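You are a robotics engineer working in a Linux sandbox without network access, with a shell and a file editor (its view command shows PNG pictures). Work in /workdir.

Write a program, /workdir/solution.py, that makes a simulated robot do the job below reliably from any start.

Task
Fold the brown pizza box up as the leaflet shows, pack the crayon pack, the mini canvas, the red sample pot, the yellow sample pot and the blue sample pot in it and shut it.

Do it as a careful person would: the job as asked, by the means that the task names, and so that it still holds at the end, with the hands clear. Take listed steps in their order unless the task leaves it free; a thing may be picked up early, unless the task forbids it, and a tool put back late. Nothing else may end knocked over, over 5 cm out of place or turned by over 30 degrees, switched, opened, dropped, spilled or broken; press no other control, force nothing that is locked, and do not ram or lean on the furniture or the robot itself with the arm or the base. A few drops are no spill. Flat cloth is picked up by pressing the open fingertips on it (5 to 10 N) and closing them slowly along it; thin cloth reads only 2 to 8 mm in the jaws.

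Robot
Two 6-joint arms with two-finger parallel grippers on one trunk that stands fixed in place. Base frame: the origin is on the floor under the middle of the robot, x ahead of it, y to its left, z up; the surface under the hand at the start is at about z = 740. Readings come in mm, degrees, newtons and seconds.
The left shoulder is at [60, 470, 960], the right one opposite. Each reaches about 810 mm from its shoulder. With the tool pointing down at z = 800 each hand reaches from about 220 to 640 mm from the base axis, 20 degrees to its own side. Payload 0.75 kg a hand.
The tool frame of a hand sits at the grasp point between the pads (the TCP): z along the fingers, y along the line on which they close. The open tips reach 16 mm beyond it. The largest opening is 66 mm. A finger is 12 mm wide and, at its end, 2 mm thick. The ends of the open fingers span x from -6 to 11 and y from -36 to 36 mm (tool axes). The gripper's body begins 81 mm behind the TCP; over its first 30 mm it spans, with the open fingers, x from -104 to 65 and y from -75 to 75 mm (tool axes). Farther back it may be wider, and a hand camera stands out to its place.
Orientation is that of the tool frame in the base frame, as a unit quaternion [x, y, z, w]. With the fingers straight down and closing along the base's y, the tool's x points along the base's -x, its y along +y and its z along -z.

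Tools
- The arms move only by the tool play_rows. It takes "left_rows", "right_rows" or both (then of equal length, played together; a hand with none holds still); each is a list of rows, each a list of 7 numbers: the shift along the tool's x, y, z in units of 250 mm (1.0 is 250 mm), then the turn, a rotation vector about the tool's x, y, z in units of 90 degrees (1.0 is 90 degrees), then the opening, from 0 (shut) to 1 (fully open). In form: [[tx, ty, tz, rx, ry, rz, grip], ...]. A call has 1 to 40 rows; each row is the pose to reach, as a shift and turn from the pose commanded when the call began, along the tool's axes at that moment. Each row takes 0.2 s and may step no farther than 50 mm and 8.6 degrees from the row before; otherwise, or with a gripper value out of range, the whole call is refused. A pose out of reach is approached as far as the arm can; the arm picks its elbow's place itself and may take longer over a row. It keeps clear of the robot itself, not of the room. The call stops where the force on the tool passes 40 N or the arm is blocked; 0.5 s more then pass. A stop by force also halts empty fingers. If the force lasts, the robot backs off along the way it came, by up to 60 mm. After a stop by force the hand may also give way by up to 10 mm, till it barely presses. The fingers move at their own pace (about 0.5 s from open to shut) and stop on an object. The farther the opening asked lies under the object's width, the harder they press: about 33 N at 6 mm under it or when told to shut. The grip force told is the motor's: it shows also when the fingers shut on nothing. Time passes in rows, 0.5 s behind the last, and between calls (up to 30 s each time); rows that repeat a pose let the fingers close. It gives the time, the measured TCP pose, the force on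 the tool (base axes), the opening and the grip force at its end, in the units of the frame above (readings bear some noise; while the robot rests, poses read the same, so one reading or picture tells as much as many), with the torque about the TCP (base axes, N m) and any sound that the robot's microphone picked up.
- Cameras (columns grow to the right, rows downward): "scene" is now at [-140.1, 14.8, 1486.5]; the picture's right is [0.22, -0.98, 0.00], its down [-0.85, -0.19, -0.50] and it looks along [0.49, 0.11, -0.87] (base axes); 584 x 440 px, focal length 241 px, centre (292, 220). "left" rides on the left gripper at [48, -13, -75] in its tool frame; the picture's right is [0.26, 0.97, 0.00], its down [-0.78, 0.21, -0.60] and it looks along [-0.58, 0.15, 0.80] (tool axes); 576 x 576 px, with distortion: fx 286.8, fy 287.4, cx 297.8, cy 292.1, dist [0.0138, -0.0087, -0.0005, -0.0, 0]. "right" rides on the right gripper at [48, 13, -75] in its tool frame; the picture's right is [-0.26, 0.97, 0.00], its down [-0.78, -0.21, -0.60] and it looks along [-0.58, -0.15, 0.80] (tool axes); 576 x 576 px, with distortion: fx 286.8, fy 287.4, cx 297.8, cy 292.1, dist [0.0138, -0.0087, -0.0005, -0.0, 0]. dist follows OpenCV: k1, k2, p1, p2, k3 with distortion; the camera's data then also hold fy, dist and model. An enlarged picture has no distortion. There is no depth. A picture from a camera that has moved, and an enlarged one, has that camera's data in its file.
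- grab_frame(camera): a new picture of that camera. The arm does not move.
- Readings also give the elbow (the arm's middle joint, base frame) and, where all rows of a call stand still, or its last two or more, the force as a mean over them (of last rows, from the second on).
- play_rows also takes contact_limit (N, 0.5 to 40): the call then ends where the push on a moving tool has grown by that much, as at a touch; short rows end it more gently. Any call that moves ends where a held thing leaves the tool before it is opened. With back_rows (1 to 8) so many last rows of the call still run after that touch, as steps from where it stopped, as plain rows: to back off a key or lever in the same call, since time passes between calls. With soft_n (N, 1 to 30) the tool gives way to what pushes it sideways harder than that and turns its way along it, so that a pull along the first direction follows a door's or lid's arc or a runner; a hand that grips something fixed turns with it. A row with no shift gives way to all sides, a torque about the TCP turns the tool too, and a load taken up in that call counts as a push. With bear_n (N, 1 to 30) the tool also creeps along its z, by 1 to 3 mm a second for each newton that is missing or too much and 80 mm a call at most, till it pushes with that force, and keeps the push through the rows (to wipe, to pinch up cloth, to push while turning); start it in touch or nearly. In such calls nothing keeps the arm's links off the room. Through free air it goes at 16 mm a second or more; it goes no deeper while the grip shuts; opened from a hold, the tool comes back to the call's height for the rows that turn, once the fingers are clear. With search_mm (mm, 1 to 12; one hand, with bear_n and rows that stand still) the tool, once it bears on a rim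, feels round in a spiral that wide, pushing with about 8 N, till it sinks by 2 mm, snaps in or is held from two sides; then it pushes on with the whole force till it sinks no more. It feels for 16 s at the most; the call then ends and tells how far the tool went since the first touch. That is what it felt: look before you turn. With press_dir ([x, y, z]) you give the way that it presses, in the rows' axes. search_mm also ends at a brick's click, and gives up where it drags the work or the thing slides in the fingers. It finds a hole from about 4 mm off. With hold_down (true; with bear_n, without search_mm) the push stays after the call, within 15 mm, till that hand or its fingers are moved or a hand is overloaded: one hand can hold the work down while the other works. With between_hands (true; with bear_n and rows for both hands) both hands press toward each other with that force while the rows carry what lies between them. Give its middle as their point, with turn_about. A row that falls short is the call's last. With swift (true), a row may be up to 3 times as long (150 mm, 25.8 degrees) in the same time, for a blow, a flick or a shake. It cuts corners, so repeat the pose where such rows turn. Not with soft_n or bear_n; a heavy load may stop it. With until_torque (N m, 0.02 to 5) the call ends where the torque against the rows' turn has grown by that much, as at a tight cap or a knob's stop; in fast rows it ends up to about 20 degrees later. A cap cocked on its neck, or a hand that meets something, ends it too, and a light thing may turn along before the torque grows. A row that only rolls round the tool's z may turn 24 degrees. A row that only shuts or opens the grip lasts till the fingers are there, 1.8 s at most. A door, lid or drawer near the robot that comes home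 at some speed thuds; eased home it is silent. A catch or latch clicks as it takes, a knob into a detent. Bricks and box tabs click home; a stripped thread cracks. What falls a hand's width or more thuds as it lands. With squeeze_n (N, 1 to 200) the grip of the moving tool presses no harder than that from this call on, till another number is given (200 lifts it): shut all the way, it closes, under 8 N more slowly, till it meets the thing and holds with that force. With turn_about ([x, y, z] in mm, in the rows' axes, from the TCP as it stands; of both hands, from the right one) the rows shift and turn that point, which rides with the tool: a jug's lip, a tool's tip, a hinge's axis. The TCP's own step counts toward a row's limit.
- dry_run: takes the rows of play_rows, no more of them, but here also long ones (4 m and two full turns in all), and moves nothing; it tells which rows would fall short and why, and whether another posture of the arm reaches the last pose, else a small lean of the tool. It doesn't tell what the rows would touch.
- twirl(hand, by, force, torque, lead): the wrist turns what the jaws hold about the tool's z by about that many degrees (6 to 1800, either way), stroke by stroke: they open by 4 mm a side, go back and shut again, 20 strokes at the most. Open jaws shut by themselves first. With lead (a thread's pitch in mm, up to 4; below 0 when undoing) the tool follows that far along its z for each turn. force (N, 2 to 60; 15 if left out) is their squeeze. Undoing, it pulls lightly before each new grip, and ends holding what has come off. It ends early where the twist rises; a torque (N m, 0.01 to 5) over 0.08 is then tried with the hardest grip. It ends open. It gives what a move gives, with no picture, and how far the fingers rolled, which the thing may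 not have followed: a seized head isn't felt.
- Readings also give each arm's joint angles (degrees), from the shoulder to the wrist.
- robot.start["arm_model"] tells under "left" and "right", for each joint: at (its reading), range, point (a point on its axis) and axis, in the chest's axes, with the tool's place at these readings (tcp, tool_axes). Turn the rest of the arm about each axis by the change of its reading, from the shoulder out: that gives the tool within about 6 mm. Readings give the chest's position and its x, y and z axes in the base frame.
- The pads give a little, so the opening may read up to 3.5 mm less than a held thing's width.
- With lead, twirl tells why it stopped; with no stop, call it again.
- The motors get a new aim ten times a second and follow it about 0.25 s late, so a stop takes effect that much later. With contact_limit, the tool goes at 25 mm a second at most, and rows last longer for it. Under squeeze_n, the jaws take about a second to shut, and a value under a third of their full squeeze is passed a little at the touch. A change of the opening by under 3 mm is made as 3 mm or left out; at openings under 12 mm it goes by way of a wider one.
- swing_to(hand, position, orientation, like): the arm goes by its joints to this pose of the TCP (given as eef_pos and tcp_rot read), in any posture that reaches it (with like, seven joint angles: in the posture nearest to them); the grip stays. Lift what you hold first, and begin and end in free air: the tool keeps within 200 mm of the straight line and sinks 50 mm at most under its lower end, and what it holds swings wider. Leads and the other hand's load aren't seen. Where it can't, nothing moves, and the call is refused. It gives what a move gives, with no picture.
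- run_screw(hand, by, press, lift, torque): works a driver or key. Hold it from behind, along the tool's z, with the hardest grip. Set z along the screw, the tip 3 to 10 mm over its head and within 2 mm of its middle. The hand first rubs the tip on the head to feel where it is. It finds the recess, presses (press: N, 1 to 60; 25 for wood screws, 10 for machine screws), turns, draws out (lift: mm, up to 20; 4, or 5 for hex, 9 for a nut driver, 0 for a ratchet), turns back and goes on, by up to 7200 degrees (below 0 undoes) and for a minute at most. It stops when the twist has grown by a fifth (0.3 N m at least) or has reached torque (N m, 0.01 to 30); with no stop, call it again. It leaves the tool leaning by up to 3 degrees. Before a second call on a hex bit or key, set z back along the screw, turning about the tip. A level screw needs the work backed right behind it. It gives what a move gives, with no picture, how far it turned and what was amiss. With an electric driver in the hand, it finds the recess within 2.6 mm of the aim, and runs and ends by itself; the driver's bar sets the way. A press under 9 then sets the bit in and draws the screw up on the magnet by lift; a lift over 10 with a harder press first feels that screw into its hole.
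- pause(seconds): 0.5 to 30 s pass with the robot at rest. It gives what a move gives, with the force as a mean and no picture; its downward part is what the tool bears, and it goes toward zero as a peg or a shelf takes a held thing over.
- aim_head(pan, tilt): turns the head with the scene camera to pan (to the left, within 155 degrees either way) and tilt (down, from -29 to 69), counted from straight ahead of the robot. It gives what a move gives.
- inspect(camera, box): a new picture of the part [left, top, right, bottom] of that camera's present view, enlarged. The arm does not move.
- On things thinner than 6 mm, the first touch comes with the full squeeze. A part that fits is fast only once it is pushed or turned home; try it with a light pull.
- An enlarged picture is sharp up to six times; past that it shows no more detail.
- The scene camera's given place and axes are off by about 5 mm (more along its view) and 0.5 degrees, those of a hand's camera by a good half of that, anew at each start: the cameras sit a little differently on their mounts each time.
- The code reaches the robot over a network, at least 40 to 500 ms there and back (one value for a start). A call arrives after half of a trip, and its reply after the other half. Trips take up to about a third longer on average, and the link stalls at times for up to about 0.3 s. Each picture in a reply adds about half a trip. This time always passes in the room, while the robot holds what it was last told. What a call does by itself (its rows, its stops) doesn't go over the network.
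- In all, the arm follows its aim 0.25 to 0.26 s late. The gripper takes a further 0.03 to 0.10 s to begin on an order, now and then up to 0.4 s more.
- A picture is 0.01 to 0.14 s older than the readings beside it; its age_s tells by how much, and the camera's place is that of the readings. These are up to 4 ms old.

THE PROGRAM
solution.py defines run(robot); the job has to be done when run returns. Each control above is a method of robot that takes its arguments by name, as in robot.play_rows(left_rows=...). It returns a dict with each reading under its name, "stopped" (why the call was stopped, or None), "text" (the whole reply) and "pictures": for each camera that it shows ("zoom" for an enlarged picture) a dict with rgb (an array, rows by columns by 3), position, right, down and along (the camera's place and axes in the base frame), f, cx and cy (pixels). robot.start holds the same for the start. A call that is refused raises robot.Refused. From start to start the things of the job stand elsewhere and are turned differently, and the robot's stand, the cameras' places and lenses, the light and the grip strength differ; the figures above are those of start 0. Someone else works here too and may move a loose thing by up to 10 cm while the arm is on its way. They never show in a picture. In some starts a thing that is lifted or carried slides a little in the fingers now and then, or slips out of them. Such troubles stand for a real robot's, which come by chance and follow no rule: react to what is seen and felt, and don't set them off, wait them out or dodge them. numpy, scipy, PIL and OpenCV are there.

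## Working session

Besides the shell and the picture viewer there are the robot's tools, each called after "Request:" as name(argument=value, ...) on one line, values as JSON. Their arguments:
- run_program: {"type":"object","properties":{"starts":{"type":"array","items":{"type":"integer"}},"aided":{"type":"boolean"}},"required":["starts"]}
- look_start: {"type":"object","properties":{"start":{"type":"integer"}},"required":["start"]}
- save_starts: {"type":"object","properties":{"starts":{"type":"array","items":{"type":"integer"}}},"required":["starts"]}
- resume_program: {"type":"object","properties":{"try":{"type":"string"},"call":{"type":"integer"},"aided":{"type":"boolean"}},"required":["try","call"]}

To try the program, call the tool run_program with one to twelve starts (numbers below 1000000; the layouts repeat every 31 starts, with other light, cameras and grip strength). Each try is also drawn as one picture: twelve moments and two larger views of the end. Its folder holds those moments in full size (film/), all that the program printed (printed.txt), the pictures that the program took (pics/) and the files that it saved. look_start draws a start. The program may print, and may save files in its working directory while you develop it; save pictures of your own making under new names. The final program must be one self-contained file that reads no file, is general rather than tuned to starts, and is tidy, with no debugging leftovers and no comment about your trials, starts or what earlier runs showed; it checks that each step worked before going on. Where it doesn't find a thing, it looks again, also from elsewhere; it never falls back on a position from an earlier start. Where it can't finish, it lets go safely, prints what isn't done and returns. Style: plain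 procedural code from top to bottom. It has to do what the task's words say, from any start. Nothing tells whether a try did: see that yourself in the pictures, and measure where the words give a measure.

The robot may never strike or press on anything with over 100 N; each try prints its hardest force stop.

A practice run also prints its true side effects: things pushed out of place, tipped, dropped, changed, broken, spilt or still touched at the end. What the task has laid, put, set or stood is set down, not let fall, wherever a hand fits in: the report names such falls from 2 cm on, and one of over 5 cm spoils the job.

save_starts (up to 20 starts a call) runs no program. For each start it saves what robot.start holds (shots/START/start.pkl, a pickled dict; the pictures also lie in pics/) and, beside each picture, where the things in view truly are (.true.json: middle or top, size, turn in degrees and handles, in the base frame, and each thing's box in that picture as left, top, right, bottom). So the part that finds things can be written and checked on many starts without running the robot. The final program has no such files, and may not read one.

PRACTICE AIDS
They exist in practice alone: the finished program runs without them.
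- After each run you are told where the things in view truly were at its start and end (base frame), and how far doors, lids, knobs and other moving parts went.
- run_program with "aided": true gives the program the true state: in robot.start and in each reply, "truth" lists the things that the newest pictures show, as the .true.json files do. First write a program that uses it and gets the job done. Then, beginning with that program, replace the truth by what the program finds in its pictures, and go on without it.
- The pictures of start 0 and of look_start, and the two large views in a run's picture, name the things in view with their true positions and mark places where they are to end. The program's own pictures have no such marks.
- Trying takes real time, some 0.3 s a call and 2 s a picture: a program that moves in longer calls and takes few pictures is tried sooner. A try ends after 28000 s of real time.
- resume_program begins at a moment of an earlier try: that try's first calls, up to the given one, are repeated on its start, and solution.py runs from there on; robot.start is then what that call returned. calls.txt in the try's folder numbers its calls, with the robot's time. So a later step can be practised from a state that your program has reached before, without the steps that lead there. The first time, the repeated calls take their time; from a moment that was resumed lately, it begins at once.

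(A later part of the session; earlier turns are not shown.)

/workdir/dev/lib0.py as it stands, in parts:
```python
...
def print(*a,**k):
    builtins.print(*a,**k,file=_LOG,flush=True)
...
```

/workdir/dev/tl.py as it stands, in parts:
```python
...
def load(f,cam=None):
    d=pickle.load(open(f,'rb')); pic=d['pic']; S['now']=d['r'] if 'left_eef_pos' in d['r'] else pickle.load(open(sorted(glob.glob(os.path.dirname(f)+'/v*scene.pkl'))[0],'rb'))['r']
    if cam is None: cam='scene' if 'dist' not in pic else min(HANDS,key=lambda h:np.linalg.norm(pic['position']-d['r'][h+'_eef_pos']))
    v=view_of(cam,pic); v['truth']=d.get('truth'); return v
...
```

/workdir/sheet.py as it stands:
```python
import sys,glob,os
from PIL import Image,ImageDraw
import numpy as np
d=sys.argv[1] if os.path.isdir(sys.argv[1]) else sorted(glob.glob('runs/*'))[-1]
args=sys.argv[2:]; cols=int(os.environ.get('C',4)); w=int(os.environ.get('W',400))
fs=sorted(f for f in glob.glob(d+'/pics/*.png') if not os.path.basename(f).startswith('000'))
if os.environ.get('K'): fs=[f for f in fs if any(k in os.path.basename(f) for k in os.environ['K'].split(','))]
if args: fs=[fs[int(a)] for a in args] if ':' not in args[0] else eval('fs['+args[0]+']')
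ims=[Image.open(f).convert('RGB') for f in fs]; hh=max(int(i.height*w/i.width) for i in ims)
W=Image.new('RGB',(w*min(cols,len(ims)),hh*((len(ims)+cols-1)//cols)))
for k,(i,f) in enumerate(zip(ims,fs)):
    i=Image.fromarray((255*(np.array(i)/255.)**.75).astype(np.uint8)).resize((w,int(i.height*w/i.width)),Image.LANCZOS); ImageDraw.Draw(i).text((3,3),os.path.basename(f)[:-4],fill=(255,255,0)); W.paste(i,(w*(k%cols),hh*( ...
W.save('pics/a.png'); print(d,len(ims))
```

```bash
cd /workdir; cat src/g_fold.py
```

```text
# ---------------------------------------------------------------- fingertips on the card

PINS = {  # hand, place on the card, heading and angle of the fingers' lean, force
    'base from the front': ('right', (0, -75), 64, 30, 20),
    'base from the back': ('left', (0, 52), -90, 25, 18),
    'front of the base': ('left', (0, -60), -90, 30, 25),
    'lid': ('right', (0, 168), 76, 30, 22)}


def tip(point, R, side=0, gap=0., push=(0, 0, 0)):
    """The way point that puts a fingertip (side -1 or 1; 0 for midway) at a point, all given in the box's frame."""
    Q = rz(S['box']['yaw'])
    return at_box(point) - Q @ R @ vec(3, side * gap / 2, 16), Q @ R, gap, Q @ vec(*push)


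def tip_now(hand, side):
    p, R = pose(hand)
    return in_box(p + R @ vec(3, side * opening(hand) / 2, 16))


def leaning(toward, angle):
    """The turn that makes upright fingers point that much toward a level direction."""
    return turn(np.cross(UP, toward) * -angle)


def raised(point, height):
    return (point[0] + height * UP,) + tuple(point[1:3])


def angle_of(name):
    return S['box'].get(name, 0.)


def check_unmoved():
    if observe() > 12:
        raise Hitch('the box has been moved')


def pin_way(name):
    hand, at, toward, tilt, force = PINS[name]
    toward = rz(toward) @ U
    R = leaning(toward, tilt) @ frame(-UP, toward * SIDE[hand])
    return [tip((*at, z), R, push=-f * UP) for z, f in ((70, 0), (12, 0), (-1, 0), (-1, force))]


def pin(name):
    """Hold the card down on the table with one hand's shut fingers."""
    hand = PINS[name][0]
    if S['pinned'].get(hand) != name:
        park(HANDS[hand == 'left'])
        lift_off(hand)
        travel(hand, *pin_way(name)[0])
        check_unmoved()
        move(hand, *pin_way(name)[1:], step=8, squeeze_n=200)
        S['pinned'][hand] = name
        st(hand, 'pin')
    check_unmoved()


def steer(hand, point, most=10.):
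    """Go to a point against a load, learning the push that it takes."""
    p, R, gap, push = point
    for _ in range(3):
        move(hand, (p, R, gap, push), step=6)
        at, axes = pose(hand)
        miss = p + 16 * R[:, 2] - at - 16 * axes[:, 2]
        if norm(miss) < 2:
            return
        push = push + 0.6 * miss
        push *= min(1, most / norm(push))


def lead_along(hand, way):
    """Aim where the hand is, with the joints' friction taken up for a motion this way."""
    S['aim'][hand] = joints(hand)
    p, R = aim(hand)
    ahead = inverse(hand, p + way, R)
    if ahead is not None:
        S['lean'][hand] = np.clip((ahead - S['aim'][hand]) / 0.02, -1, 1)


# ---------------------------------------------------------------- sides, wings and flap

FOLDS = {  # pin, point on the crease, inward direction, panel's length, side of the inner finger, skew, overbend, angle to keep
    'far side': ('base from the front', (91, 30), -U, 51.3, 1, 20, 152, 78),
    'near side': ('base from the front', (-91, 30), U, 51.3, -1, 10, 152, 78),
    'far wing': ('lid', (87.5, 265), -U, 44, 1, 15, 162, 86),
    'near wing': ('lid', (-87.5, 265), U, 44, -1, 3, 162, 86),
    'flap': ('lid', (0, 328.8), -V, 44.2, -1, 0, 105, 45)}


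def fold_tip(name, x, z, lean=0., down=0.):
    """The outer fingertip x inward of a panel's crease and z over the table."""
    _, at, inward, _, side, skew, _, _ = FOLDS[name]
    R = leaning(inward, lean) @ leaning(-V, skew) @ frame(-UP, side * inward)
    return tip(vec(*at, z) + x * inward, R, -side, 66, -down * UP)


def lift_by_edge(name):
    """Feel along the table for a panel's edge, press on that and lift it. Gives how far off its place the edge was."""
    _, at, inward, length, side, _, _, _ = FOLDS[name]
    Q = rz(S['box']['yaw'])
    move('left', *[fold_tip(name, -length - 3.5, z, 6, down) for z, down in ((12, 0), (4, 0), (-1, 3))], step=10)
    felt = [tip_now('left', -side)]
    for _ in range(5):
        lead_along('left', Q @ inward)
        move('left', pose('left') + (66, Q @ (10 * inward - 4.5 * UP)), step=3)
        felt.append(tip_now('left', -side))
        if (felt[-1] - felt[-2]) @ inward < 0.6 and felt[-1][2] < felt[0][2] + 0.5:
            break
    log('feel', name, *[vec((f - vec(*at, 0)) @ inward + length, f[2]).round(1) for f in felt])
    lead_along('left', Q @ inward)
    R = Q.T @ pose('left')[1]
    way = [tip(felt[-1], R, -side, 66, 9 * inward - 2 * UP)]
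    for a in (2, 8, 16, 30, 45):
        push = 9 * (cos(a) * inward - sin(a) * UP) * np.interp(a, [16, 45], [1, 0.6]) + 1.5 * UP
        way.append(tip(felt[-1] + length * ((1 - cos(a)) * inward + sin(a) * UP), R, -side, 66, push))
    move('left', *way, step=4)
    return np.clip((felt[-1] - vec(*at, 0)) @ inward + length, -4, 4), np.clip(felt[0][2], -3, 3)


def fold(name):
    """Raise a panel and bend it over so far that it springs back to where it should stand."""
    holder, _, _, length, _, _, top, least = FOLDS[name]
    pin(holder)
    travel('left', *fold_tip(name, -length - 3.5, 70, 6))
    dx, dz, r = 0, 0, length - (14 if top < 155 else 10)
    if angle_of(name) < 30:
        dx, dz = lift_by_edge(name)
    else:
        move('left', fold_tip(name, -length - 3.5, 10, 6), fold_tip(name, -30, 22), step=10)
        top = min(top + 6, 166)
    way = [fold_tip(name, dx - r * cos(a), dz + r * sin(a) + 1, 0, 3 * (a > 120)) for a in (60, 90, *np.linspace(min(115, top), top, 3))]
    move('left', *way, step=7)
    steer('left', way[-1])
    call('pause', seconds=2)
    move('left', *[fold_tip(name, dx + x, z) for x, z in ((min(0.6, -cos(top)) * r, 0.85 * r), (-25, r + 2), (-30, 110))], step=10)
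    observe(name, hand='left')
    return angle_of(name) >= least


# ---------------------------------------------------------------- ears

EARS = {'%s %s ear' % (END[end], wall): (end, side) for wall, side in (('back', 1), ('front', -1)) for end in (FAR, NEAR)}
EAR_PIN = {1: 'base from the front', -1: 'base from the back'}


def ear_way(name, start=-27, depth=22):
    """One fingertip sweeps the ear round till it stands across the box; the other then bends it on into the box."""
    end, wall = EARS[name]
    side = -end * wall
    R = leaning(-wall * V, 22) @ frame(-UP, wall * U)
    marks = [(-1, start, -45, 66, 75), (-1, start, -45, 66, 13), (-1, 0, -47, 66, 13), (-1, 18, -43, 60, 13), (-1, 33, -30, 55, 13),
             (-1, 42, -10, 30, 13), (-1, 42, -10, 0, 13), (1, 42, -10, 60, 13), (1, 42, 12, 49, 13), (1, 32, 30, 36, 13),
             (1, depth, 40, depth + 1.5, 13), (1, 32, 30, 40, 13), (1, 42, 12, 50, 13), (1, 42, -12, 55, 13), (1, 42, -12, 55, 105)]
    return [tip((end * (91 - x), wall * (92.2 - y), z), R, finger * side, gap) for finger, x, y, gap, z in marks]


def fold_ear(name):
    hand = 'left' if EARS[name][1] == 1 else 'right'
    pin(EAR_PIN[EARS[name][1]])
    way = ear_way(name, -27 if angle_of(name) < 15 else -14, 22 if angle_of(name) < 50 else 17)
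    travel(hand, *way[0])
    for point in way[1:11]:
        move(hand, point, step=8)
    call('pause', seconds=3)
    move(hand, *way[11:], step=12)
    observe(name, hand=hand)
    return angle_of(name) >= 75


# ---------------------------------------------------------------- the front wall

def tongue_way():
    """A fingertip presses on the near edge of the front wall's tongue and lifts it."""
    def at(a, out, up, push=(0, 0, 0)):
        R = leaning(V, -0.2 * a) @ leaning(U, np.interp(a, [12, 40], [6, 18])) @ frame(-UP, -U)
        return tip((-86 - out, -94.6 - 88 * cos(a), 88 * sin(a) + up), R, 1, 66, push)
    return ([at(0, 6, 70), at(0, 6, 6), at(0, 6, -1, -5 * UP), at(0, 0, 0, 2 * U - 3 * UP), at(0, 0, 0, 8 * U - 2 * UP), at(0, 0, 0, 8 * U)]
            + [at(a, 0, 0, 8 * U + 1.5 * (cos(a) * UP + sin(a) * V)) for a in (1, 14, 24, 33, 40, 48)] + [at(48, 14, 0), at(48, 14, 50)])


def front_tip(finger, x, z, gap, tilt, push=(0, 0)):
    """The inner (1) or outer (-1) fingertip x inward of the front wall's crease."""
    return tip((0, x - 94.6, z), leaning(V, tilt) @ frame(-UP, V), finger, gap, (0, *push))


def wall_way():
    marks = ((-116, 90, 40), (-114, 6, 40), (-97, 14, 40), (-85, 38, 40), (-62, 55, 40), (-35, 52, 30), (-2, 40, 15), (-40, 45, 15), (-70, 120, 15))
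    return [front_tip(-1, x, z, 66, tilt) for x, z, tilt in marks]


def roll_way(begun=False):
    """The outer finger backs the front wall while the inner one draws the tongue over and down inside it."""
    if begun:
        marks = [(-30, 125, 50, 35), (-30, 64, 50, 35), (10, 66, 50, 35)]
    else:
        marks = [(-95, 125, 40, 40), (-90, 60, 40, 40), (-60, 78, 40, 40), (-30, 94, 40, 40), (-5, 99, 40, 40), (10, 96, 40, 40, (2, -1)),
                 (18, 88, 40, 40, (2, -3)), (21, 77, 40, 40, (1, -3)), (21, 66, 38, 40, (0, -5)), (21, 58, 35, 40, (0, -5)), (21, 53, 33, 40, (0, -5))]
    marks += [(36, 54, 50, 35, (0, -3)), (44, 40, 54, 25, (0, -3)), (40, 25, 47, 15, (0, -3)), (32, 14, 37, 6, (0, -3)), (25, 7, 29, 0, (0, -3)),
              (16, 7, 18, 0, (0, -1)), (9, 8, 10, 0), (5.5, 8, 3, 0), (5.5, 7, 6, 0, (0, -15)), (15, 14, 25, 0), (15, 100, 25, 0)]
    return [front_tip(1, *mark) for mark in marks]


def ridge_way():
    return [tip((0, -91.6, z), frame(-UP, -U), push=-force * UP) for z, force in ((100, 0), (57, 0), (53.5, 5), (53.5, 18), (58, 0), (120, 0))]


def lift_tongue():
    pin('front of the base')
    way = tongue_way()
    travel('right', *way[0])
    move('right', way[1], step=15)
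    move('right', way[2], step=6)
    move('right', *way[3:6], step=3)
    st('right', 'edge')
    for point in way[6:12]:
        move('right', point, step=4, rest=False)
    move('right', *way[12:])
    observe('front')
    return angle_of('front') > 5


def raise_front():
    pin('base from the back')
    way = wall_way()
    travel('right', *way[0])
    for point in way[1:7]:
        move('right', point, step=10)
    call('pause', seconds=2)
    move('right', *way[7:])
    observe('front')
    if angle_of('front') < 5:
        lift_tongue()
    return angle_of('front') > 35


def roll_front():
    """Roll the tongue over the front ears and press its tabs home."""
    pin('base from the back')
    S['heard'] = ''
    way = roll_way(angle_of('top') + angle_of('inner') > 50)
    travel('right', *way[0])
    for point in way[1:]:
        move('right', point, step=6 if point is not way[-1] else 15, squeeze_n=200)
    S['box'].update(front=90., top=88., inner=92.)
    observe('front', hand='right')
    if angle_of('front') < 80:
        S['box'].update(top=55., inner=40.)
        observe('front', 'inner', 'top', hand='right')
        return False
    S['box'].update({name: 90. for name in ('front', 'top', 'inner', 'near side', 'far side', 'near front ear', 'far front ear')})
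    for _ in range(2):
        way = ridge_way()
        travel('right', *way[0])
        move('right', *way[1:4], step=8)
        move('right', *way[4:])
        if 'click' in S['heard']:
            return True
    return False


# ---------------------------------------------------------------- back wall and lid

BACK_CREASE = vec(0, 94.6, 0)


def front_grip_way():
    R = frame(-UP, V)
    return [tip((0, -92.2, z), R, 0, gap, -force * UP) for z, gap, force in ((90, 30, 0), (30, 30, 0), (30, 0, 0), (30, 0, 10))]


def wing_grip(angle, gap, back=0.):
    """The fingers about the near wing, with the back wall and the lid swung up by an angle."""
    swing, R = turn(U * angle), leaning(-V, 28) @ frame(-UP, -U)
    return tip(BACK_CREASE + swing @ (vec(-87.5, 170, 15) - back * R[:, 2]), swing @ R, 0, gap)


def behind(x, z):
    """The left hand's shut fingers, coming from behind the box, x ahead of the back wall's crease."""
    return tip(BACK_CREASE + vec(0, -x, z), leaning(-V, 48) @ frame(-UP, -U))


def under_lid(angle):
    return behind(-205 * cos(angle) - 5 * sin(angle), 205 * sin(angle) - 5 * cos(angle))


def on_lid(angle, along):
    return behind(along * sin(angle) - 3 * cos(angle), 53 + along * cos(angle) + 3 * sin(angle))


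def backstop_way():
    return [tip((0, v, z), leaning(V, 45) @ frame(-UP, U), 0, 66) for v, z in ((-140, 90), (-115, 35), (-100, 35))]


def cage(slope, along, under, forward_push=0., down=0.):
    """One fingertip lies on the lid, which is open by the slope; the other is along it and under it, at the flap."""
    ahead, below = vec(0, -cos(slope), sin(slope)), vec(0, -sin(slope), -cos(slope))
    upper, lower = 147 * ahead - below, along * ahead + under * below
    R = frame(np.cross(upper - lower, U), upper - lower)
    return tip(BACK_CREASE + 53 * UP + lower, R, -1, min(66, norm(upper - lower)), (0, forward_push, -down))


def tuck_way():
    return [cage(*mark) for mark in ((22, 192, 27), (21, 177, 28, 2), (16, 177, 28, 2), (12, 178, 27, 2, 1), (8, 179, 20, 1, 2),
                                     (7, 200, 15, 0, 2), (3, 208, 2, 0, 2), (-1.5, 210, -6, 0, 4))]


def raise_back():
    """Stand the back wall up with the lid on it; it then sinks back halfway."""
    park('left')
    lift_off('right')
    travel('right', *front_grip_way()[0])
    check_unmoved()
    for point in front_grip_way()[1:]:
        move('right', point, squeeze_n=200)
    observe()
    if angle_of('back') < 15:
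        travel('left', *wing_grip(0, 50, 80))
        move('left', wing_grip(0, 50))
        move('left', wing_grip(0, 0), squeeze_n=200)
        move('left', *[wing_grip(a, 0) for a in range(10, 71, 10)])
        call('pause', seconds=1)
        move('left', *[wing_grip(a, 0) for a in (60, 50, 40, 30, 24)])
        move('left', wing_grip(24, 50))
        move('left', wing_grip(24, 50, 70))
        observe('back')
    if angle_of('back') > 9:
        travel('left', *behind(-300, 170))
        move('left', behind(-300, 20), behind(-205, 20), *[under_lid(a) for a in (20, 30, 50, 70, 86)])
        call('pause', seconds=1)
        move('left', *[under_lid(a) for a in (70, 55, 38, 24)], behind(-300, 60), behind(-310, 170), step=12)
    park('right')
    observe('back', 'lid')
    return angle_of('back') > 25


def shut_lid():
    """The left hand brings the lid down against the right; the right takes it over and tucks the flap in."""
    park('left')
    lift_off('right')
    observe('back', 'lid')
    travel('right', *backstop_way()[0])
    move('right', *backstop_way()[1:])
    travel('left', *behind(-300, 170))
    move('left', behind(-300, 50), under_lid(18), *[under_lid(a) for a in (30, 45, 55, 70, 86)], on_lid(15, 150))
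    for angle, along in ((30, 140), (40, 125), (50, 110), (60, 95), (67, 85)):
        move('left', on_lid(angle, along), step=8)
    S['box'].update(back=90., lid=65.)
    move('right', *backstop_way()[1::-1], raised(backstop_way()[0], 60))
    observe('lid', 'flap')
    travel('right', *raised(cage(23, 214, 27), 60))
    move('right', raised(cage(23, 214, 27), 30), cage(23, 208, 27), step=8)
    move('left', behind(40, 110), behind(-20, 80), behind(-15, 38), behind(-2, 38), step=10)
    observe('lid')
    for point in tuck_way():
        move('right', point, step=5)
        st('right', 'tuck')
    move('right', raised(pose('right'), 15), step=5)
    move('right', raised(pose('right'), 80))
    move('left', behind(-30, 38), behind(-50, 120))
    S['box'].update(back=90., lid=90., flap=88.)
    observe('lid', hand='right')
    return angle_of('lid') > 86
```

```bash
cd /workdir; cat src/h_carry.py src/i_plan.py src/j_main.py
```

```text
# ---------------------------------------------------------------- handling the things

SPOTS = {'crayon pack': (-27, -36), 'mini canvas': (-34, 38),
         'red sample pot': (52, -42), 'yellow sample pot': (54, 8), 'blue sample pot': (30, 50)}
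TILTS = (0, 12, 24, 34, 44)
ALL_ROUND = np.arange(0, 360, 15)


def grasp_pose(place, R, height=0., gap=None):
    """The pose whose pads are about a thing at this place, or so much higher."""
    return vec(place[0], place[1], TABLE + 10 + height) - R @ vec(3, 0, 11), R, gap


def room_at(hand, place, R, height, gap, tree):
    """How clear the hand is there and above it; below zero where it cannot go."""
    least = 15.
    for rise in (0, 25, 65):
        p = grasp_pose(place, R, height + rise)[0]
        q = inverse(hand, p, R)
        if reach_left(hand, p, R) < 0 or joint_room(q) < 8 or q[4] < 10:
            return -1.
        points = arm_points(hand, q, gap)
        least = min(least, clearance(points, tree, 15), off_deck(points).min() - 5, points[2 * len(FINGER_SKIN):, 2].min() - TABLE)
    return least


def best_axes(hand, place, yaws, tilt, height, gap, tree, least=5.):
    """The tool axes with this tilt that have the most room at a place, or None."""
    best = -np.inf, None
    for yaw in yaws:
        R = rz(yaw) @ frame(-UP, U) @ ry(-tilt)
        room = room_at(hand, place, R, height, gap, tree)
        if room >= least:
            merit = room - 0.03 * abs(inverse(hand, *grasp_pose(place, R, height)[:2])[5])
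            best = max(best, (merit, R), key=lambda pair: pair[0])
    return best[1]


def grasp_axes(hand, name, place, tilt, play_room, tree, least=5.):
    yaws = ALL_ROUND if is_round(name) else (place[2], place[2] + 180)
    return best_axes(hand, place, yaws, tilt, 0, THINGS[name]['size'][0] + play_room, tree, least)


def plan_carry(name, places):
    """The hand, its axes for taking and for setting down, and the first of the places that it can serve."""
    for hand in HANDS[::-1]:
        tree = obstacles(hand, name)
        takes = [(tilt, grasp_axes(hand, name, S['things'][name], tilt, 13, tree)) for tilt in TILTS]
        takes = [(tilt, take) for tilt, take in takes if take is not None]
        for place in places(hand)[:40] if takes else ():
            for tilt, take in takes:
                put = grasp_axes(hand, name, place, tilt, 8, tree, 3)
                if put is not None:
                    return hand, take, put, place


def outline_of(name, place):
    points = thing_points(name, place)
    return points[points[:, 2] < TABLE + 1]


def gap_to_others(name, place):
    points = outline_of(name, place)
    return min([distance_to(other, at, points).min() for other, at in S['things'].items() if other != name] + [99.])


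def is_packed(name):
    return name in S['things'] and 'inner' in S['box'] and abs(in_box(outline_of(name, S['things'][name]))[:, :2]).max() < 82


def refresh_things():
    """Bring the places of the things on the table up to date, as far as the scene camera shows them."""
    seek([name for name in THINGS if name not in S['things']])
    names = [name for name in THINGS if not is_packed(name)]
    if names:
        view = enlarge([vec(*S['things'][name][:2], TABLE) for name in names], 130)
        for name in names:
            others = [pair for pair in S['things'].items() if pair[0] != name]
            for within in (20, 130):
                place = spot(view, name, S['things'][name], within, 0, others)
                if place is not None:
                    S['things'][name] = place
                    break


def look_again(hand, name):
    """Look at a thing from the hand over it. Gives how far it is from where it was thought to be."""
    before = S['things'][name]
    view, others = grab(hand), [pair for pair in S['things'].items() if pair[0] != name]
    for within in (20, 130):
        place = spot(view, name, before, within, CARD * is_packed(name), others)
        if place is not None:
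            S['things'][name] = place
            break
    else:
        seek([name])
        return 99.
    turned = 0 if is_round(name) else wrap(2 * (place[2] - before[2])) / 2
    S['things'][name][2] = before[2] + turned
    return max(norm(place[:2] - before[:2]), abs(turned))


def set_down(hand, name, place, R, floor):
    width = THINGS[name]['size'][0]
    move(hand, grasp_pose(place, R, floor + 15), step=12)
    move(hand, grasp_pose(place, R, floor - 0.5), step=5)
    st(hand, 'put')
    S['load'], S['things'][name] = None, vec(*place)
    move(hand, grasp_pose(place, R, floor - 0.5, width + 8))
    move(hand, grasp_pose(place, R, 25), step=10, rest=False)
    move(hand, grasp_pose(place, R, 65))


def carry(name, places, floor=0., over=25.):
    """Take a thing and set it down at the first of the places that can be served. Gives False if none can."""
    width = THINGS[name]['size'][0]
    for hand in HANDS:
        lift_off(hand)
    for _ in range(4):
        plan = plan_carry(name, places)
        if plan is None:
            return False
        hand, take, put, place = plan
        before = S['things'][name]
        park(HANDS[hand == 'left'])
        travel(hand, *grasp_pose(before, take, 65 if is_packed(name) else 45, 66))
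        if look_again(hand, name) < 8:
            break
    else:
        raise Hitch('the %s is not where it is looked for' % name)
    here = S['things'][name]
    take = rz(here[2] - before[2]) @ take
    move(hand, grasp_pose(here, take, 25, width + 13))
    move(hand, grasp_pose(here, take, 0, width + 13), step=6)
    height = pose(hand)[0][2] - grasp_pose(here, take)[0][2]
    if height < 5:
        move(hand, grasp_pose(here, take, 0, 0), squeeze_n=12)
    log('take', name, hand, 'height', height, 'width', opening(hand), 'tilt', np.degrees(np.arccos(-take[2, 2])), 'to', place)
    if abs(opening(hand) - width) > 5:
        del S['things'][name]
        raise Hitch('the %s is not in the fingers' % name)
    p, R = pose(hand)
    rise = 65 if is_packed(name) else 25
    S['load'] = (thing_points(name, S['things'].pop(name)) - p) @ R
    try:
        move(hand, grasp_pose(here, take, rise), step=10)
        travel(hand, *grasp_pose(place, put, over))
    except Hitch:
        if abs(opening(hand) - width) < 5:
            travel(hand, *grasp_pose(here, take, rise))
            set_down(hand, name, here, take, height)
        raise
    if abs(opening(hand) - width) > 5:
        raise Hitch('the %s has slipped from the fingers' % name)
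    set_down(hand, name, place, put, floor + height)
    look_again(hand, name)
    return True


def on_table(points, margin):
    near, right = S['table']
    return (points[:, 0].min() > near + margin and points[:, 1].min() > right + margin and off_leaflet(points).min() > margin
            and points[:, 0].max() < S['leaflet'][0] + LEAFLET['size'][0] - margin)


def free_places(name, hand, blocked):
    """Free places on the table, handiest first, each with the thing's length toward the hand's shoulder."""
    grid = block(np.arange(260, 700, 15), np.arange(S['table'][1] + 35, 650, 15), (TABLE,))
    far = norm((grid - shoulder(hand))[:, :2], axis=1)
    cost = norm(grid[:, :2] - S['things'][name][:2], axis=1) + 3 * np.maximum(far - 540, 0)
    found = []
    for i in np.argsort(cost):
        if 250 < far[i] < 665 and not blocked(grid[i:i + 1]):
            place = vec(*grid[i, :2], heading(grid[i] - shoulder(hand)) - 90)
            points = outline_of(name, place)
            if on_table(points, 18) and gap_to_others(name, place) > 25 and not blocked(points):
                found.append(place)
                if len(found) == 40:
                    break
    return found


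def slide(name, blocked):
    """Press on a thing that cannot be gripped where it is, and draw it to where it can."""
    here, top = S['things'][name], THINGS[name]['size'][2] - 5
    shifts = block(np.arange(-150, 151, 15), np.arange(-150, 151, 15), (0,))
    for hand in HANDS[::-1]:
        tree = obstacles(hand, name)
        axes = [R for R in (best_axes(hand, here, ALL_ROUND, tilt, top, 0, tree, 8) for tilt in TILTS) if R is not None]
        for shift in sorted(shifts, key=norm)[1:] if axes else ():
            goal, beyond = here + shift, here + shift + 15 * unit(shift)
            if (on_table(outline_of(name, beyond), 3) and room_at(hand, beyond, axes[0], top, 0, tree) > 5
                    and all(clearance(thing_points(name, here + t * (beyond - here)), tree) > 5 for t in np.linspace(0.15, 1, 6))
                    and all(any(grasp_axes(hand, name, at, tilt, 13, tree) is not None for tilt in TILTS[:4]) for at in (goal, beyond))):
                park(HANDS[hand == 'left'])
                travel(hand, *grasp_pose(here, axes[0], top + 35, 66))
                if look_again(hand, name) < 8:
                    here, push = S['things'][name], -6 * UP
                    move(hand, grasp_pose(here, axes[0], top + 10, 0), grasp_pose(here, axes[0], top - 1, 0) + (push,), step=6, squeeze_n=200)
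                    move(hand, grasp_pose(beyond, axes[0], top - 1, 0) + (push + 2 * unit(shift),), step=6)
                    S['things'][name] = beyond
                    move(hand, grasp_pose(beyond, axes[0], top + 5), grasp_pose(beyond, axes[0], top + 35, 66), step=10)
                    look_again(hand, name)
                return True
    return False


def move_aside(name, blocked):
    return carry(name, lambda hand: free_places(name, hand, blocked)) or slide(name, blocked)


def places_in_box(name):
    """Free places on the box's floor, the thing's own spot first."""
    spots = block(np.arange(-60, 61, 6), np.arange(-60, 61, 6), (0,))
    spots = [vec(*SPOTS[name], 0)] + sorted(spots, key=lambda at: norm(at[:2] - SPOTS[name]))[:25 if not is_round(name) else None]
    places = [vec(*at_box(at)[:2], S['box']['yaw'] + 90) for at in spots]
    return [place for place in places if abs(in_box(outline_of(name, place))[:, :2]).max() < 75 and gap_to_others(name, place) > 5]


# ---------------------------------------------------------------- where the box should lie for each step

STEPS = ('far side', 'near side', *EARS, 'tongue', 'front', 'roll', 'far wing', 'near wing', 'flap', 'back', 'pack', 'lid')
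BLANK_ZONES = ((-165, 165, -162, 385), (-112, 98, -213, -150), (-35, 35, -245, -200))
TRAY_ZONES = ((-108, 108, -125, 120), (-155, 155, 120, 390))
PLACES = block(np.arange(280, 501, 5), np.arange(-80, 201, 5), np.arange(-16, 17, 4))


def zones_of(step):
    return BLANK_ZONES if STEPS.index(step) <= STEPS.index('roll') else TRAY_ZONES


def box_place():
    return vec(*[S['box'][k] for k in POSE])


def ways_of(step):
    """The poses of each hand that bound the reach and the room that a step takes."""
    def pinned(name):
        return {PINS[name][0]: pin_way(name)}
    if step in FOLDS:
        out = -FOLDS[step][3] - 3.5
        return dict(pinned(FOLDS[step][0]), left=[fold_tip(step, *mark) for mark in ((out, 70, 6), (out, -1, 6), (35, 12), (-30, 110))])
    if step in EARS:
        return dict(pinned(EAR_PIN[EARS[step][1]]), **{HANDS[EARS[step][1] < 0]: ear_way(step)})
    if step == 'tongue':
        return dict(pinned('front of the base'), right=tongue_way())
    if step in ('front', 'roll'):
        return dict(pinned('base from the back'), right=wall_way() if step == 'front' else roll_way() + ridge_way())
    if step == 'back':
        return dict(right=front_grip_way(), left=[wing_grip(0, 50, 80), wing_grip(0, 50), wing_grip(70, 0), behind(-300, 20)])
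    if step == 'pack':
        return dict(right=[tip((*SPOTS[name], 70), leaning(V + U * 0.7, 16 * is_round(name)) @ frame(-UP, V), 0, 50) for name in SPOTS])
    return dict(right=backstop_way() + [raised(cage(23, 214, 27), 60)] + tuck_way(), left=[behind(-300, 50), under_lid(86), on_lid(67, 85)])


def demands_of(step):
    """The wrists, the hands' points and the points that need the table under them, in the box's frame."""
    ways = ways_of(step)
    wrists = {hand: in_box(np.array([p - HAND * R[:, 2] for p, R, *_ in way])) for hand, way in ways.items()}
    points = in_box(np.concatenate([hand_points(*point[:3]) for way in ways.values() for point in way]))
    bearing = [points[points[:, 2] < 3], block((-60, 60), (-92 if step in ('roll', 'back', 'lid') else -45, 60), (0,))]
    card = in_box(np.concatenate(card_shapes(dict(zip(POSE, box_place()), **{name: 90. for name in STEPS[:STEPS.index(step)] if name in FOLDS}))))
    return wrists, points, np.concatenate(bearing), card


def margins(step, places):
    """How much a step has to spare, in reach and in room, with the box at each of these places."""
    wrists, points, bearing, card = demands_of(step)
    facing, result = rz(S['leaflet'][2])[:, 0], np.zeros(len(places))
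    for yaw in np.unique(places[:, 2]):
        Q, at = rz(yaw), places[places[:, 2] == yaw] * [1, 1, 0] + TABLE * UP
        spare = [REACH - norm(at[:, None] + wrist @ Q.T - shoulder(hand), axis=2).max(1) for hand, wrist in wrists.items()]
        solid = np.r_[points, card] @ Q.T
        solid = solid[solid[:, 2] < LEAFLET['size'][2]]
        spare.append((vec(*S['leaflet'][:2], TABLE) - at) @ facing - (solid @ facing - LEAFLET['lean'] * solid[:, 2]).max() - 5)
        spare.append(at[:, 0] + (points[points[:, 2] < DECK[1] - TABLE + 10] @ Q[0]).min() - DECK[0])
        spare += [at[:, k] + (bearing @ Q[k]).min() - S['table'][k] - 4 for k in (0, 1)]
        result[places[:, 2] == yaw] = np.min(spare, 0)
    return result


def in_zones(points, places, zones):
    """For each of the box's places, whether any of the points lies in its zones."""
    x, y = points[:, 0] - places[:, :1], points[:, 1] - places[:, 1:2]
    c, s = cos(places[:, 2:]), sin(places[:, 2:])
    u, v = c * x + s * y, c * y - s * x
    return np.any([(u > u0) & (u < u1) & (v > v0) & (v < v1) for u0, u1, v0, v1 in zones], (0, 2))


def plan_places(step):
    """The box's place for this step and for each later one, with as few moves as may be."""
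    places = np.r_[[box_place()], PLACES]
    steps, to_go = STEPS[STEPS.index(step):], [np.zeros(len(places))]
    for later in steps[::-1]:
        spare = margins(later, places)
        cost = np.where(spare < 0, 4 - spare, 0) + 0.02 * np.clip(12 - spare, 0, 12) ** 2 / 4 + 0.0005 * (places[:, 2] + 6) ** 2
        cost[0] = (4 - spare[0]) * (spare[0] < 0)
        if later in ('tongue', 'flap'):
            cost += sum(0.7 * in_zones(outline_of(name, at)[::6], places, zones_of(later)) for name, at in S['things'].items())
        to_go.insert(0, cost + np.minimum(to_go[0], to_go[0].min() + 2))
    chosen, at = [], 0
    for costs in to_go[:-1]:
        at = at if costs[at] <= costs.min() + 2 else costs.argmin()
        chosen.append(places[at])
    log('plan', step, box_place(), *[(s, p, round(margins(s, p[None])[0])) for s, p, o in zip(steps, chosen, [box_place()] + chosen) if (p != o).any()],
        'least', round(min(margins(s, p[None])[0] for s, p in zip(steps, chosen))))
    return list(zip(steps, chosen))


def in_the_way_of(plan):
    """A test of whether points lie where the box is or will be, or where the fingers will work on it."""
    swept, before = {BLANK_ZONES: [], TRAY_ZONES: []}, box_place()
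    for step, place in plan:
        swept[zones_of(step)] += list(np.linspace(before, place, 12 if (place != before).any() else 1))
        before = place
    swept = {zones: np.unique(places, axis=0) for zones, places in swept.items() if places}
    return lambda points: any(in_zones(points, places, zones).any() for zones, places in swept.items())


def clear_away(blocked):
    """Move the things that are in the way aside."""
    for _ in range(12):
        names = [name for name in THINGS if not is_packed(name) and blocked(outline_of(name, S['things'][name]))]
        if not names:
            return
        others = sorted(set(THINGS) - set(names), key=lambda name: norm(S['things'][name][:2] - S['things'][names[0]][:2]))
        if not any(move_aside(name, lambda points: blocked(spread(points, 10))) for name in names + others[:1]):
            break
    raise Hitch('things stay in the way of the box')


def spread(points, by):
    return (points[::1 + len(points) // 30, None] + block((-by, by), (-by, by), (0,))).reshape(-1, 3)


def drag(goal):
    """Slide the box to a place under the fingertips of both hands, or of the one that reaches it."""
    start = box_place()
    if angle_of('back') > 9:
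        spots = dict(right=(-20,), left=())
    else:
        spots = dict(right=(-15,) if angle_of('front') > 3 else (-60, -175), left=(230, 170))

    def on_card(v, place):
        return rz(place[2]) @ vec(0, v, 0) + [place[0], place[1], TABLE]
    holds, nothing = {}, cKDTree([[0, 0, 0]])
    for hand in HANDS:
        park(hand)
    for hand in HANDS[::-1]:
        tree = obstacles(hand)
        for v, tilt in [(v, tilt) for v in spots[hand] for tilt in TILTS[:4]]:
            yaws = [yaw for yaw in ALL_ROUND if room_at(hand, on_card(v, goal), rz(yaw) @ frame(-UP, U) @ ry(-tilt), -4, 0, nothing) > 8]
            R = best_axes(hand, on_card(v, start), yaws, tilt, -4, 0, tree, 10)
            if R is not None:
                holds[hand] = v, R
                travel(hand, *grasp_pose(on_card(v, start), R, 65, 0))
                break
    if not holds:
        raise Hitch('neither hand can slide the box')
    check_unmoved()
    start = box_place()
    if len(holds) == 1:
        goal = vec(*goal[:2], start[2])
    count = int(max(norm(on_card(v, goal) - on_card(v, start)) for v, R in holds.values()) / 7) + 2
    path = np.linspace(start, goal, count)
    for place in path[1:]:
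        place[0] -= max(0, 5 - off_leaflet(np.concatenate(card_shapes(dict(S['box'], **dict(zip(POSE, place)))))).min())
    play({hand: trace(hand, [grasp_pose(on_card(v, start), R, z, 0) + (-f * UP,) for z, f in ((8, 0), (-5, 0), (-5, 11))], 8)
          for hand, (v, R) in holds.items()}, squeeze_n=200)
    play({hand: trace(hand, [grasp_pose(on_card(v, b), R, -5, 0) + (3.5 * unit(on_card(v, b) - on_card(v, a) + 1e-6) - 11 * UP,)
                             for a, b in zip(path, path[1:])]) for hand, (v, R) in holds.items()})
    play({hand: trace(hand, [raised(pose(hand) + (0,), z) for z in (2, 70)], 12) for hand in holds})
    packed = {name: in_box(vec(*S['things'][name][:2], TABLE)) for name in THINGS if is_packed(name)}
    S['box'].update(zip(POSE, path[-1]))
    observe()
    log('dragged', list(holds), start, goal, box_place())
    for name, at in packed.items():
        S['things'][name] = vec(*at_box(at)[:2], S['things'][name][2] + S['box']['yaw'] - start[2])


def make_room(step):
    """Have the box where the step can be done, with nothing in the way."""
    for _ in range(3):
        refresh_things()
        plan = plan_places(step)
        clear_away(in_the_way_of(plan))
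        if (plan[0][1] == box_place()).all():
            return
        drag(plan[0][1])


# ---------------------------------------------------------------- the job

def pack_one():
    """Pack the next thing that can be packed, or else bring one to hand. Gives whether all are in."""
    observe()
    refresh_things()
    names = [name for name in THINGS if not is_packed(name)]
    if names and not any(carry(name, lambda hand: places_in_box(name), CARD, 66) for name in names):
        blocked = in_the_way_of([('pack', box_place())])
        if not any(move_aside(name, lambda points: blocked(spread(points, 10))) for name in names):
            raise Hitch('the %s cannot be gripped' % names[0])
    return all(is_packed(name) for name in THINGS)


def let_go():
    S['load'] = None
    for hand in HANDS:
        try:
            lift_off(hand)
        except Hitch:
            pass


def insist(step, what, action, *args, tries=5):
    """Do a step till its action reports that it is done."""
    for _ in range(tries):
        try:
            make_room(step)
            log('STEP', step)
            if action(*args):
                return
        except Hitch as hitch:
            log('HITCH', step, hitch)
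            let_go()
            observe()
    raise GiveUp(what)


def get_ready():
    for hand in HANDS:
        S['aim'][hand] = inverse(hand, *PARK[hand])
        settle(hand)
    for attempt in range(3):
        try:
            return calibrate()
        except Hitch as hitch:
            log('HITCH', hitch)
            for hand in HANDS:
                park(hand)
    raise GiveUp('the cameras do not agree on where the box lies')


def run(robot):
    begin(robot)
    hook('', robot.start)
    try:
        get_ready()
        for name in ('far side', 'near side'):
            insist(name, 'the %s does not stand' % name, fold, name)
        for name in EARS:
            insist(name, 'the %s is not folded in' % name, fold_ear, name)
        insist('tongue', 'the front wall does not come up', lift_tongue)
        insist('front', 'the front wall does not stand', raise_front)
        insist('roll', 'the front wall is not locked', roll_front)
        for name in ('far wing', 'near wing', 'flap'):
            insist(name, 'the lid\'s %s does not stand' % name, fold, name)
        insist('back', 'the back wall does not come up', raise_back)
        insist('pack', 'not all things are packed', pack_one, tries=16)
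        insist('lid', 'the lid does not stay shut', shut_lid)
        for hand in HANDS:
            park(hand)
        observe('lid')
        log('DONE')
    except (GiveUp, Hitch) as trouble:
        log('GAVE UP', trouble)
        let_go()
        print('Not done:', trouble)
```

```bash
cd /workdir; cat mk.sh last.sh dev/tl.py; python3 -c "
import json
for t in json.load(open('shots/1/pics/000_scene.true.json')): print(t)
" | cut -c1-300; ls runs | tail -5; ls runs/071*
```

```text
#!/bin/bash
cd /workdir; cat "$@" > solution.py; python3 -c "import ast;ast.parse(open('/workdir/solution.py').read())"
#!/bin/bash
cd /workdir; d=$(ls -d runs/* | tail -1); cat $d/log.txt | tail -${N:-200} | sed "s/left /L/g; s/right /R/g; s/front ear/fe/g; s/back ear/be/g; s/front wall/F/g; s/wall top/T/g; s/inner wall/I/g; s/side/s/g; s/: /=/g; s/'//g; s/\.0,/,/g; s/  */ /g"; tail -3 $d/printed.txt | cut -c1-300; python3 sheet.py $d "$@" 2>/dev/null; tail -1 $d/calls.txt
import pickle,glob,json,sys,os
from PIL import Image
for f in ('a_base','b_move','c_see','d_cal','e_things'): exec(open(f'/workdir/dev/{f}.py').read())
np.set_printoptions(precision=2,suppress=True,linewidth=200)
poses=np.load('/workdir/dev/poses.npy')
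def fresh(): S.update(offset={h:np.zeros(6) for h in HANDS},mount={c:np.zeros(6) for c in HANDS+('scene',)})
def load(f,cam=None):
    d=pickle.load(open(f,'rb')); pic=d['pic']; S['now']=d['r'] if 'left_eef_pos' in d['r'] else pickle.load(open(sorted(glob.glob(os.path.dirname(f)+'/v*scene.pkl'))[0],'rb'))['r']
    if cam is None: cam='scene' if 'dist' not in pic else min(HANDS,key=lambda h:np.linalg.norm(pic['position']-d['r'][h+'_eef_pos']))
    v=view_of(cam,pic); v['truth']=d.get('truth'); return v
def draw(v,box=None,m=None,gam=.7):
    im=(255*(np.clip(v['rgb'],0,255)/255)**gam).astype(np.uint8).copy()
    cs,_=cv2.findContours(v['hidden'],cv2.RETR_LIST,cv2.CHAIN_APPROX_NONE); cv2.drawContours(im,cs,-1,(0,120,255),1)
    if box:
        for s in card_shapes(box):
            if ((s-v['t'])@v['R'][:,2]).min()>10: cv2.polylines(im,[np.round(project(v,s)*8).astype(np.int32)],True,(255,0,0),1,cv2.LINE_AA,3)
    if m is not None:
        for p in m[2]: cv2.circle(im,(int(round(p[0])),int(round(p[1]))),1,(0,255,0),-1)
    return im
def sheet(ims,cols=4,w=430,name='a'):
    ims=[cv2.resize(i,(w,int(i.shape[0]*w/i.shape[1])),interpolation=cv2.INTER_AREA) for i in ims]; H=max(i.shape[0] for i in ims)
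    out=np.zeros((H*((len(ims)+cols-1)//cols),w*min(cols,len(ims)),3),np.uint8)
    for k,i in enumerate(ims): out[k//cols*H:k//cols*H+i.shape[0],k%cols*w:k%cols*w+w]=i
    Image.fromarray(out).save(f'/workdir/pics/{name}.png')
S['aim']={h:np.zeros(6) for h in HANDS}
time_s
things
070_start1
070_start16
070_start26
070_start28
071_start1
calls.txt
film
film.png
log.txt
pics
printed.txt
solution.py
v0004_scene.pkl
v0007_zoom.pkl
v0010_zoom.pkl
v0013_zoom.pkl
v0016_zoom.pkl
```

```bash
cd /workdir; python3 -c "
import json
d=json.load(open('shots/1/pics/000_scene.true.json'))
for t in d['things']: print(t)
" | cut -c1-260 | head -30; cat sheet.py; ls runs/070_start1 | head -30
```

```text
{'name': 'brown pizza box', 'centre': [380.0, 59.0, 741.0], 'size': [182.0, 189.0, 2.0], 'yaw': -8.0, 'tilt': 0, 'foot_top_z': [740.0, 742.0], 'box': [210, 266, 269, 315]}
{'name': 'crayon pack', 'centre': [418.0, -220.0, 748.0], 'size': [50.0, 92.0, 17.0], 'yaw': -6.0, 'tilt': 0, 'foot_top_z': [740.0, 757.0], 'box': [302, 257, 328, 273]}
{'name': 'brown pizza box inside', 'top': [380.0, 60.0, 742.0], 'size': [156.0, 156.0], 'yaw': -8.0}
{'name': 'mini canvas', 'centre': [317.0, -277.0, 748.0], 'size': [51.0, 76.0, 16.0], 'yaw': -21.0, 'tilt': 0, 'foot_top_z': [740.0, 756.0], 'box': [327, 276, 350, 294]}
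{'name': 'red sample pot', 'centre': [566.0, -125.0, 749.0], 'size': [34.0, 34.0, 19.0], 'yaw': -114.0, 'tilt': 0, 'foot_top_z': [740.0, 759.0], 'box': [279, 236, 287, 245]}
{'name': 'yellow sample pot', 'centre': [537.0, -236.0, 749.0], 'size': [34.0, 34.0, 19.0], 'yaw': -144.0, 'tilt': 0, 'foot_top_z': [740.0, 759.0], 'box': [307, 237, 315, 245]}
{'name': 'blue sample pot', 'centre': [608.0, -263.0, 749.0], 'size': [34.0, 34.0, 19.0], 'yaw': -45.0, 'tilt': 0, 'foot_top_z': [740.0, 759.0], 'box': [309, 224, 316, 232]}
{'name': 'brown pizza box front wall', 'centre': [362.0, -61.0, 741.0], 'moves': 'turns', 'axis': [-0.99, 0.15, 0.0], 'pivot': [366.0, -35.0, 741.0], 'now': -0.0, 'shut_open': [90.0, 0.0], 'box': [268, 265, 284, 311]}
{'name': 'brown pizza box left side', 'centre': [264.0, 76.0, 741.0], 'moves': 'turns', 'axis': [0.15, 0.99, 0.0], 'pivot': [289.0, 72.0, 741.0], 'now': -0.0, 'shut_open': [90.0, 0.0], 'box': [208, 311, 268, 331]}
{'name': 'brown pizza box wall top', 'centre': [358.0, -89.0, 741.0], 'moves': 'turns', 'axis': [-0.99, 0.15, 0.0], 'pivot': [358.0, -86.0, 741.0], 'now': -0.0, 'shut_open': [90.0, 0.0], 'box': [282, 266, 285, 310]}
{'name': 'brown pizza box left front ear', 'centre': [246.0, -44.0, 741.0], 'handles': [[253.0, -68.0, 741.0]], 'moves': 'turns', 'axis': [-0.99, 0.15, 0.0], 'pivot': [250.0, -15.0, 741.0], 'now': -0.0, 'shut_open': [90.0, 0.0], 'box': [267, 311, 286, 326]}
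{'name': 'brown pizza box right side', 'centre': [495.0, 42.0, 741.0], 'moves': 'turns', 'axis': [-0.15, -0.99, 0.0], 'pivot': [470.0, 46.0, 741.0], 'now': 0.0, 'shut_open': [90.0, 0.0], 'box': [219, 255, 268, 268]}
{'name': 'brown pizza box inner wall', 'centre': [354.0, -116.0, 741.0], 'handles': [[351.0, -134.0, 741.0]], 'moves': 'turns', 'axis': [-0.99, 0.15, 0.0], 'pivot': [357.0, -91.0, 741.0], 'now': -0.0, 'shut_open': [90.0, 0.0], 'box': [283, 265, 301, 309]}
{'name': 'brown pizza box back wall', 'centre': [397.0, 178.0, 741.0], 'moves': 'turns', 'axis': [0.99, -0.15, 0.0], 'pivot': [393.0, 152.0, 741.0], 'now': -0.0, 'shut_open': [90.0, 0.0], 'box': [193, 269, 218, 316]}
{'name': 'brown pizza box right front ear', 'centre': [477.0, -78.0, 741.0], 'handles': [[470.0, -100.0, 741.0]], 'moves': 'turns', 'axis': [-0.99, 0.15, 0.0], 'pivot': [482.0, -49.0, 741.0], 'now': -0.0, 'shut_open': [90.0, 0.0], 'box': [268, 255, 284, 266]}
{'name': 'brown pizza box left back ear', 'centre': [282.0, 195.0, 741.0], 'handles': [[295.0, 214.0, 741.0]], 'moves': 'turns', 'axis': [0.99, -0.15, 0.0], 'pivot': [277.0, 167.0, 741.0], 'now': 0.0, 'shut_open': [90.0, 0.0], 'box': [190, 315, 210, 331]}
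import sys,glob,os
from PIL import Image,ImageDraw
import numpy as np
d=sys.argv[1] if os.path.isdir(sys.argv[1]) else sorted(glob.glob('runs/*'))[-1]
args=sys.argv[2:]; cols=int(os.environ.get('C',4)); w=int(os.environ.get('W',400))
fs=sorted(f for f in glob.glob(d+'/pics/*.png') if not os.path.basename(f).startswith('000'))
if os.environ.get('K'): fs=[f for f in fs if any(k in os.path.basename(f) for k in os.environ['K'].split(','))]
if args: fs=[fs[int(a)] for a in args] if ':' not in args[0] else eval('fs['+args[0]+']')
ims=[Image.open(f).convert('RGB') for f in fs]; hh=max(int(i.height*w/i.width) for i in ims)
W=Image.new('RGB',(w*min(cols,len(ims)),hh*((len(ims)+cols-1)//cols)))
for k,(i,f) in enumerate(zip(ims,fs)):
    i=Image.fromarray((255*(np.array(i)/255.)**.75).astype(np.uint8)).resize((w,int(i.height*w/i.width)),Image.LANCZOS); ImageDraw.Draw(i).text((3,3),os.path.basename(f)[:-4],fill=(255,255,0)); W.paste(i,(w*(k%cols),hh*(k//cols)))
W.save('pics/a.png'); print(d,len(ims))
calls.txt
film
film.png
log.txt
pics
printed.txt
solution.py
v0004_scene.pkl
v0005_zoom.pkl
v0007_left.pkl
v0009_left.pkl
v0011_left.pkl
v0013_left.pkl
v0015_left.pkl
v0017_left.pkl
v0019_left.pkl
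v0022_right.pkl
v0024_right.pkl
v0026_right.pkl
v0028_right.pkl
v0030_right.pkl
v0032_right.pkl
v0034_right.pkl
v0036_zoom.pkl
v0037_zoom.pkl
v0038_zoom.pkl
v0039_zoom.pkl
```

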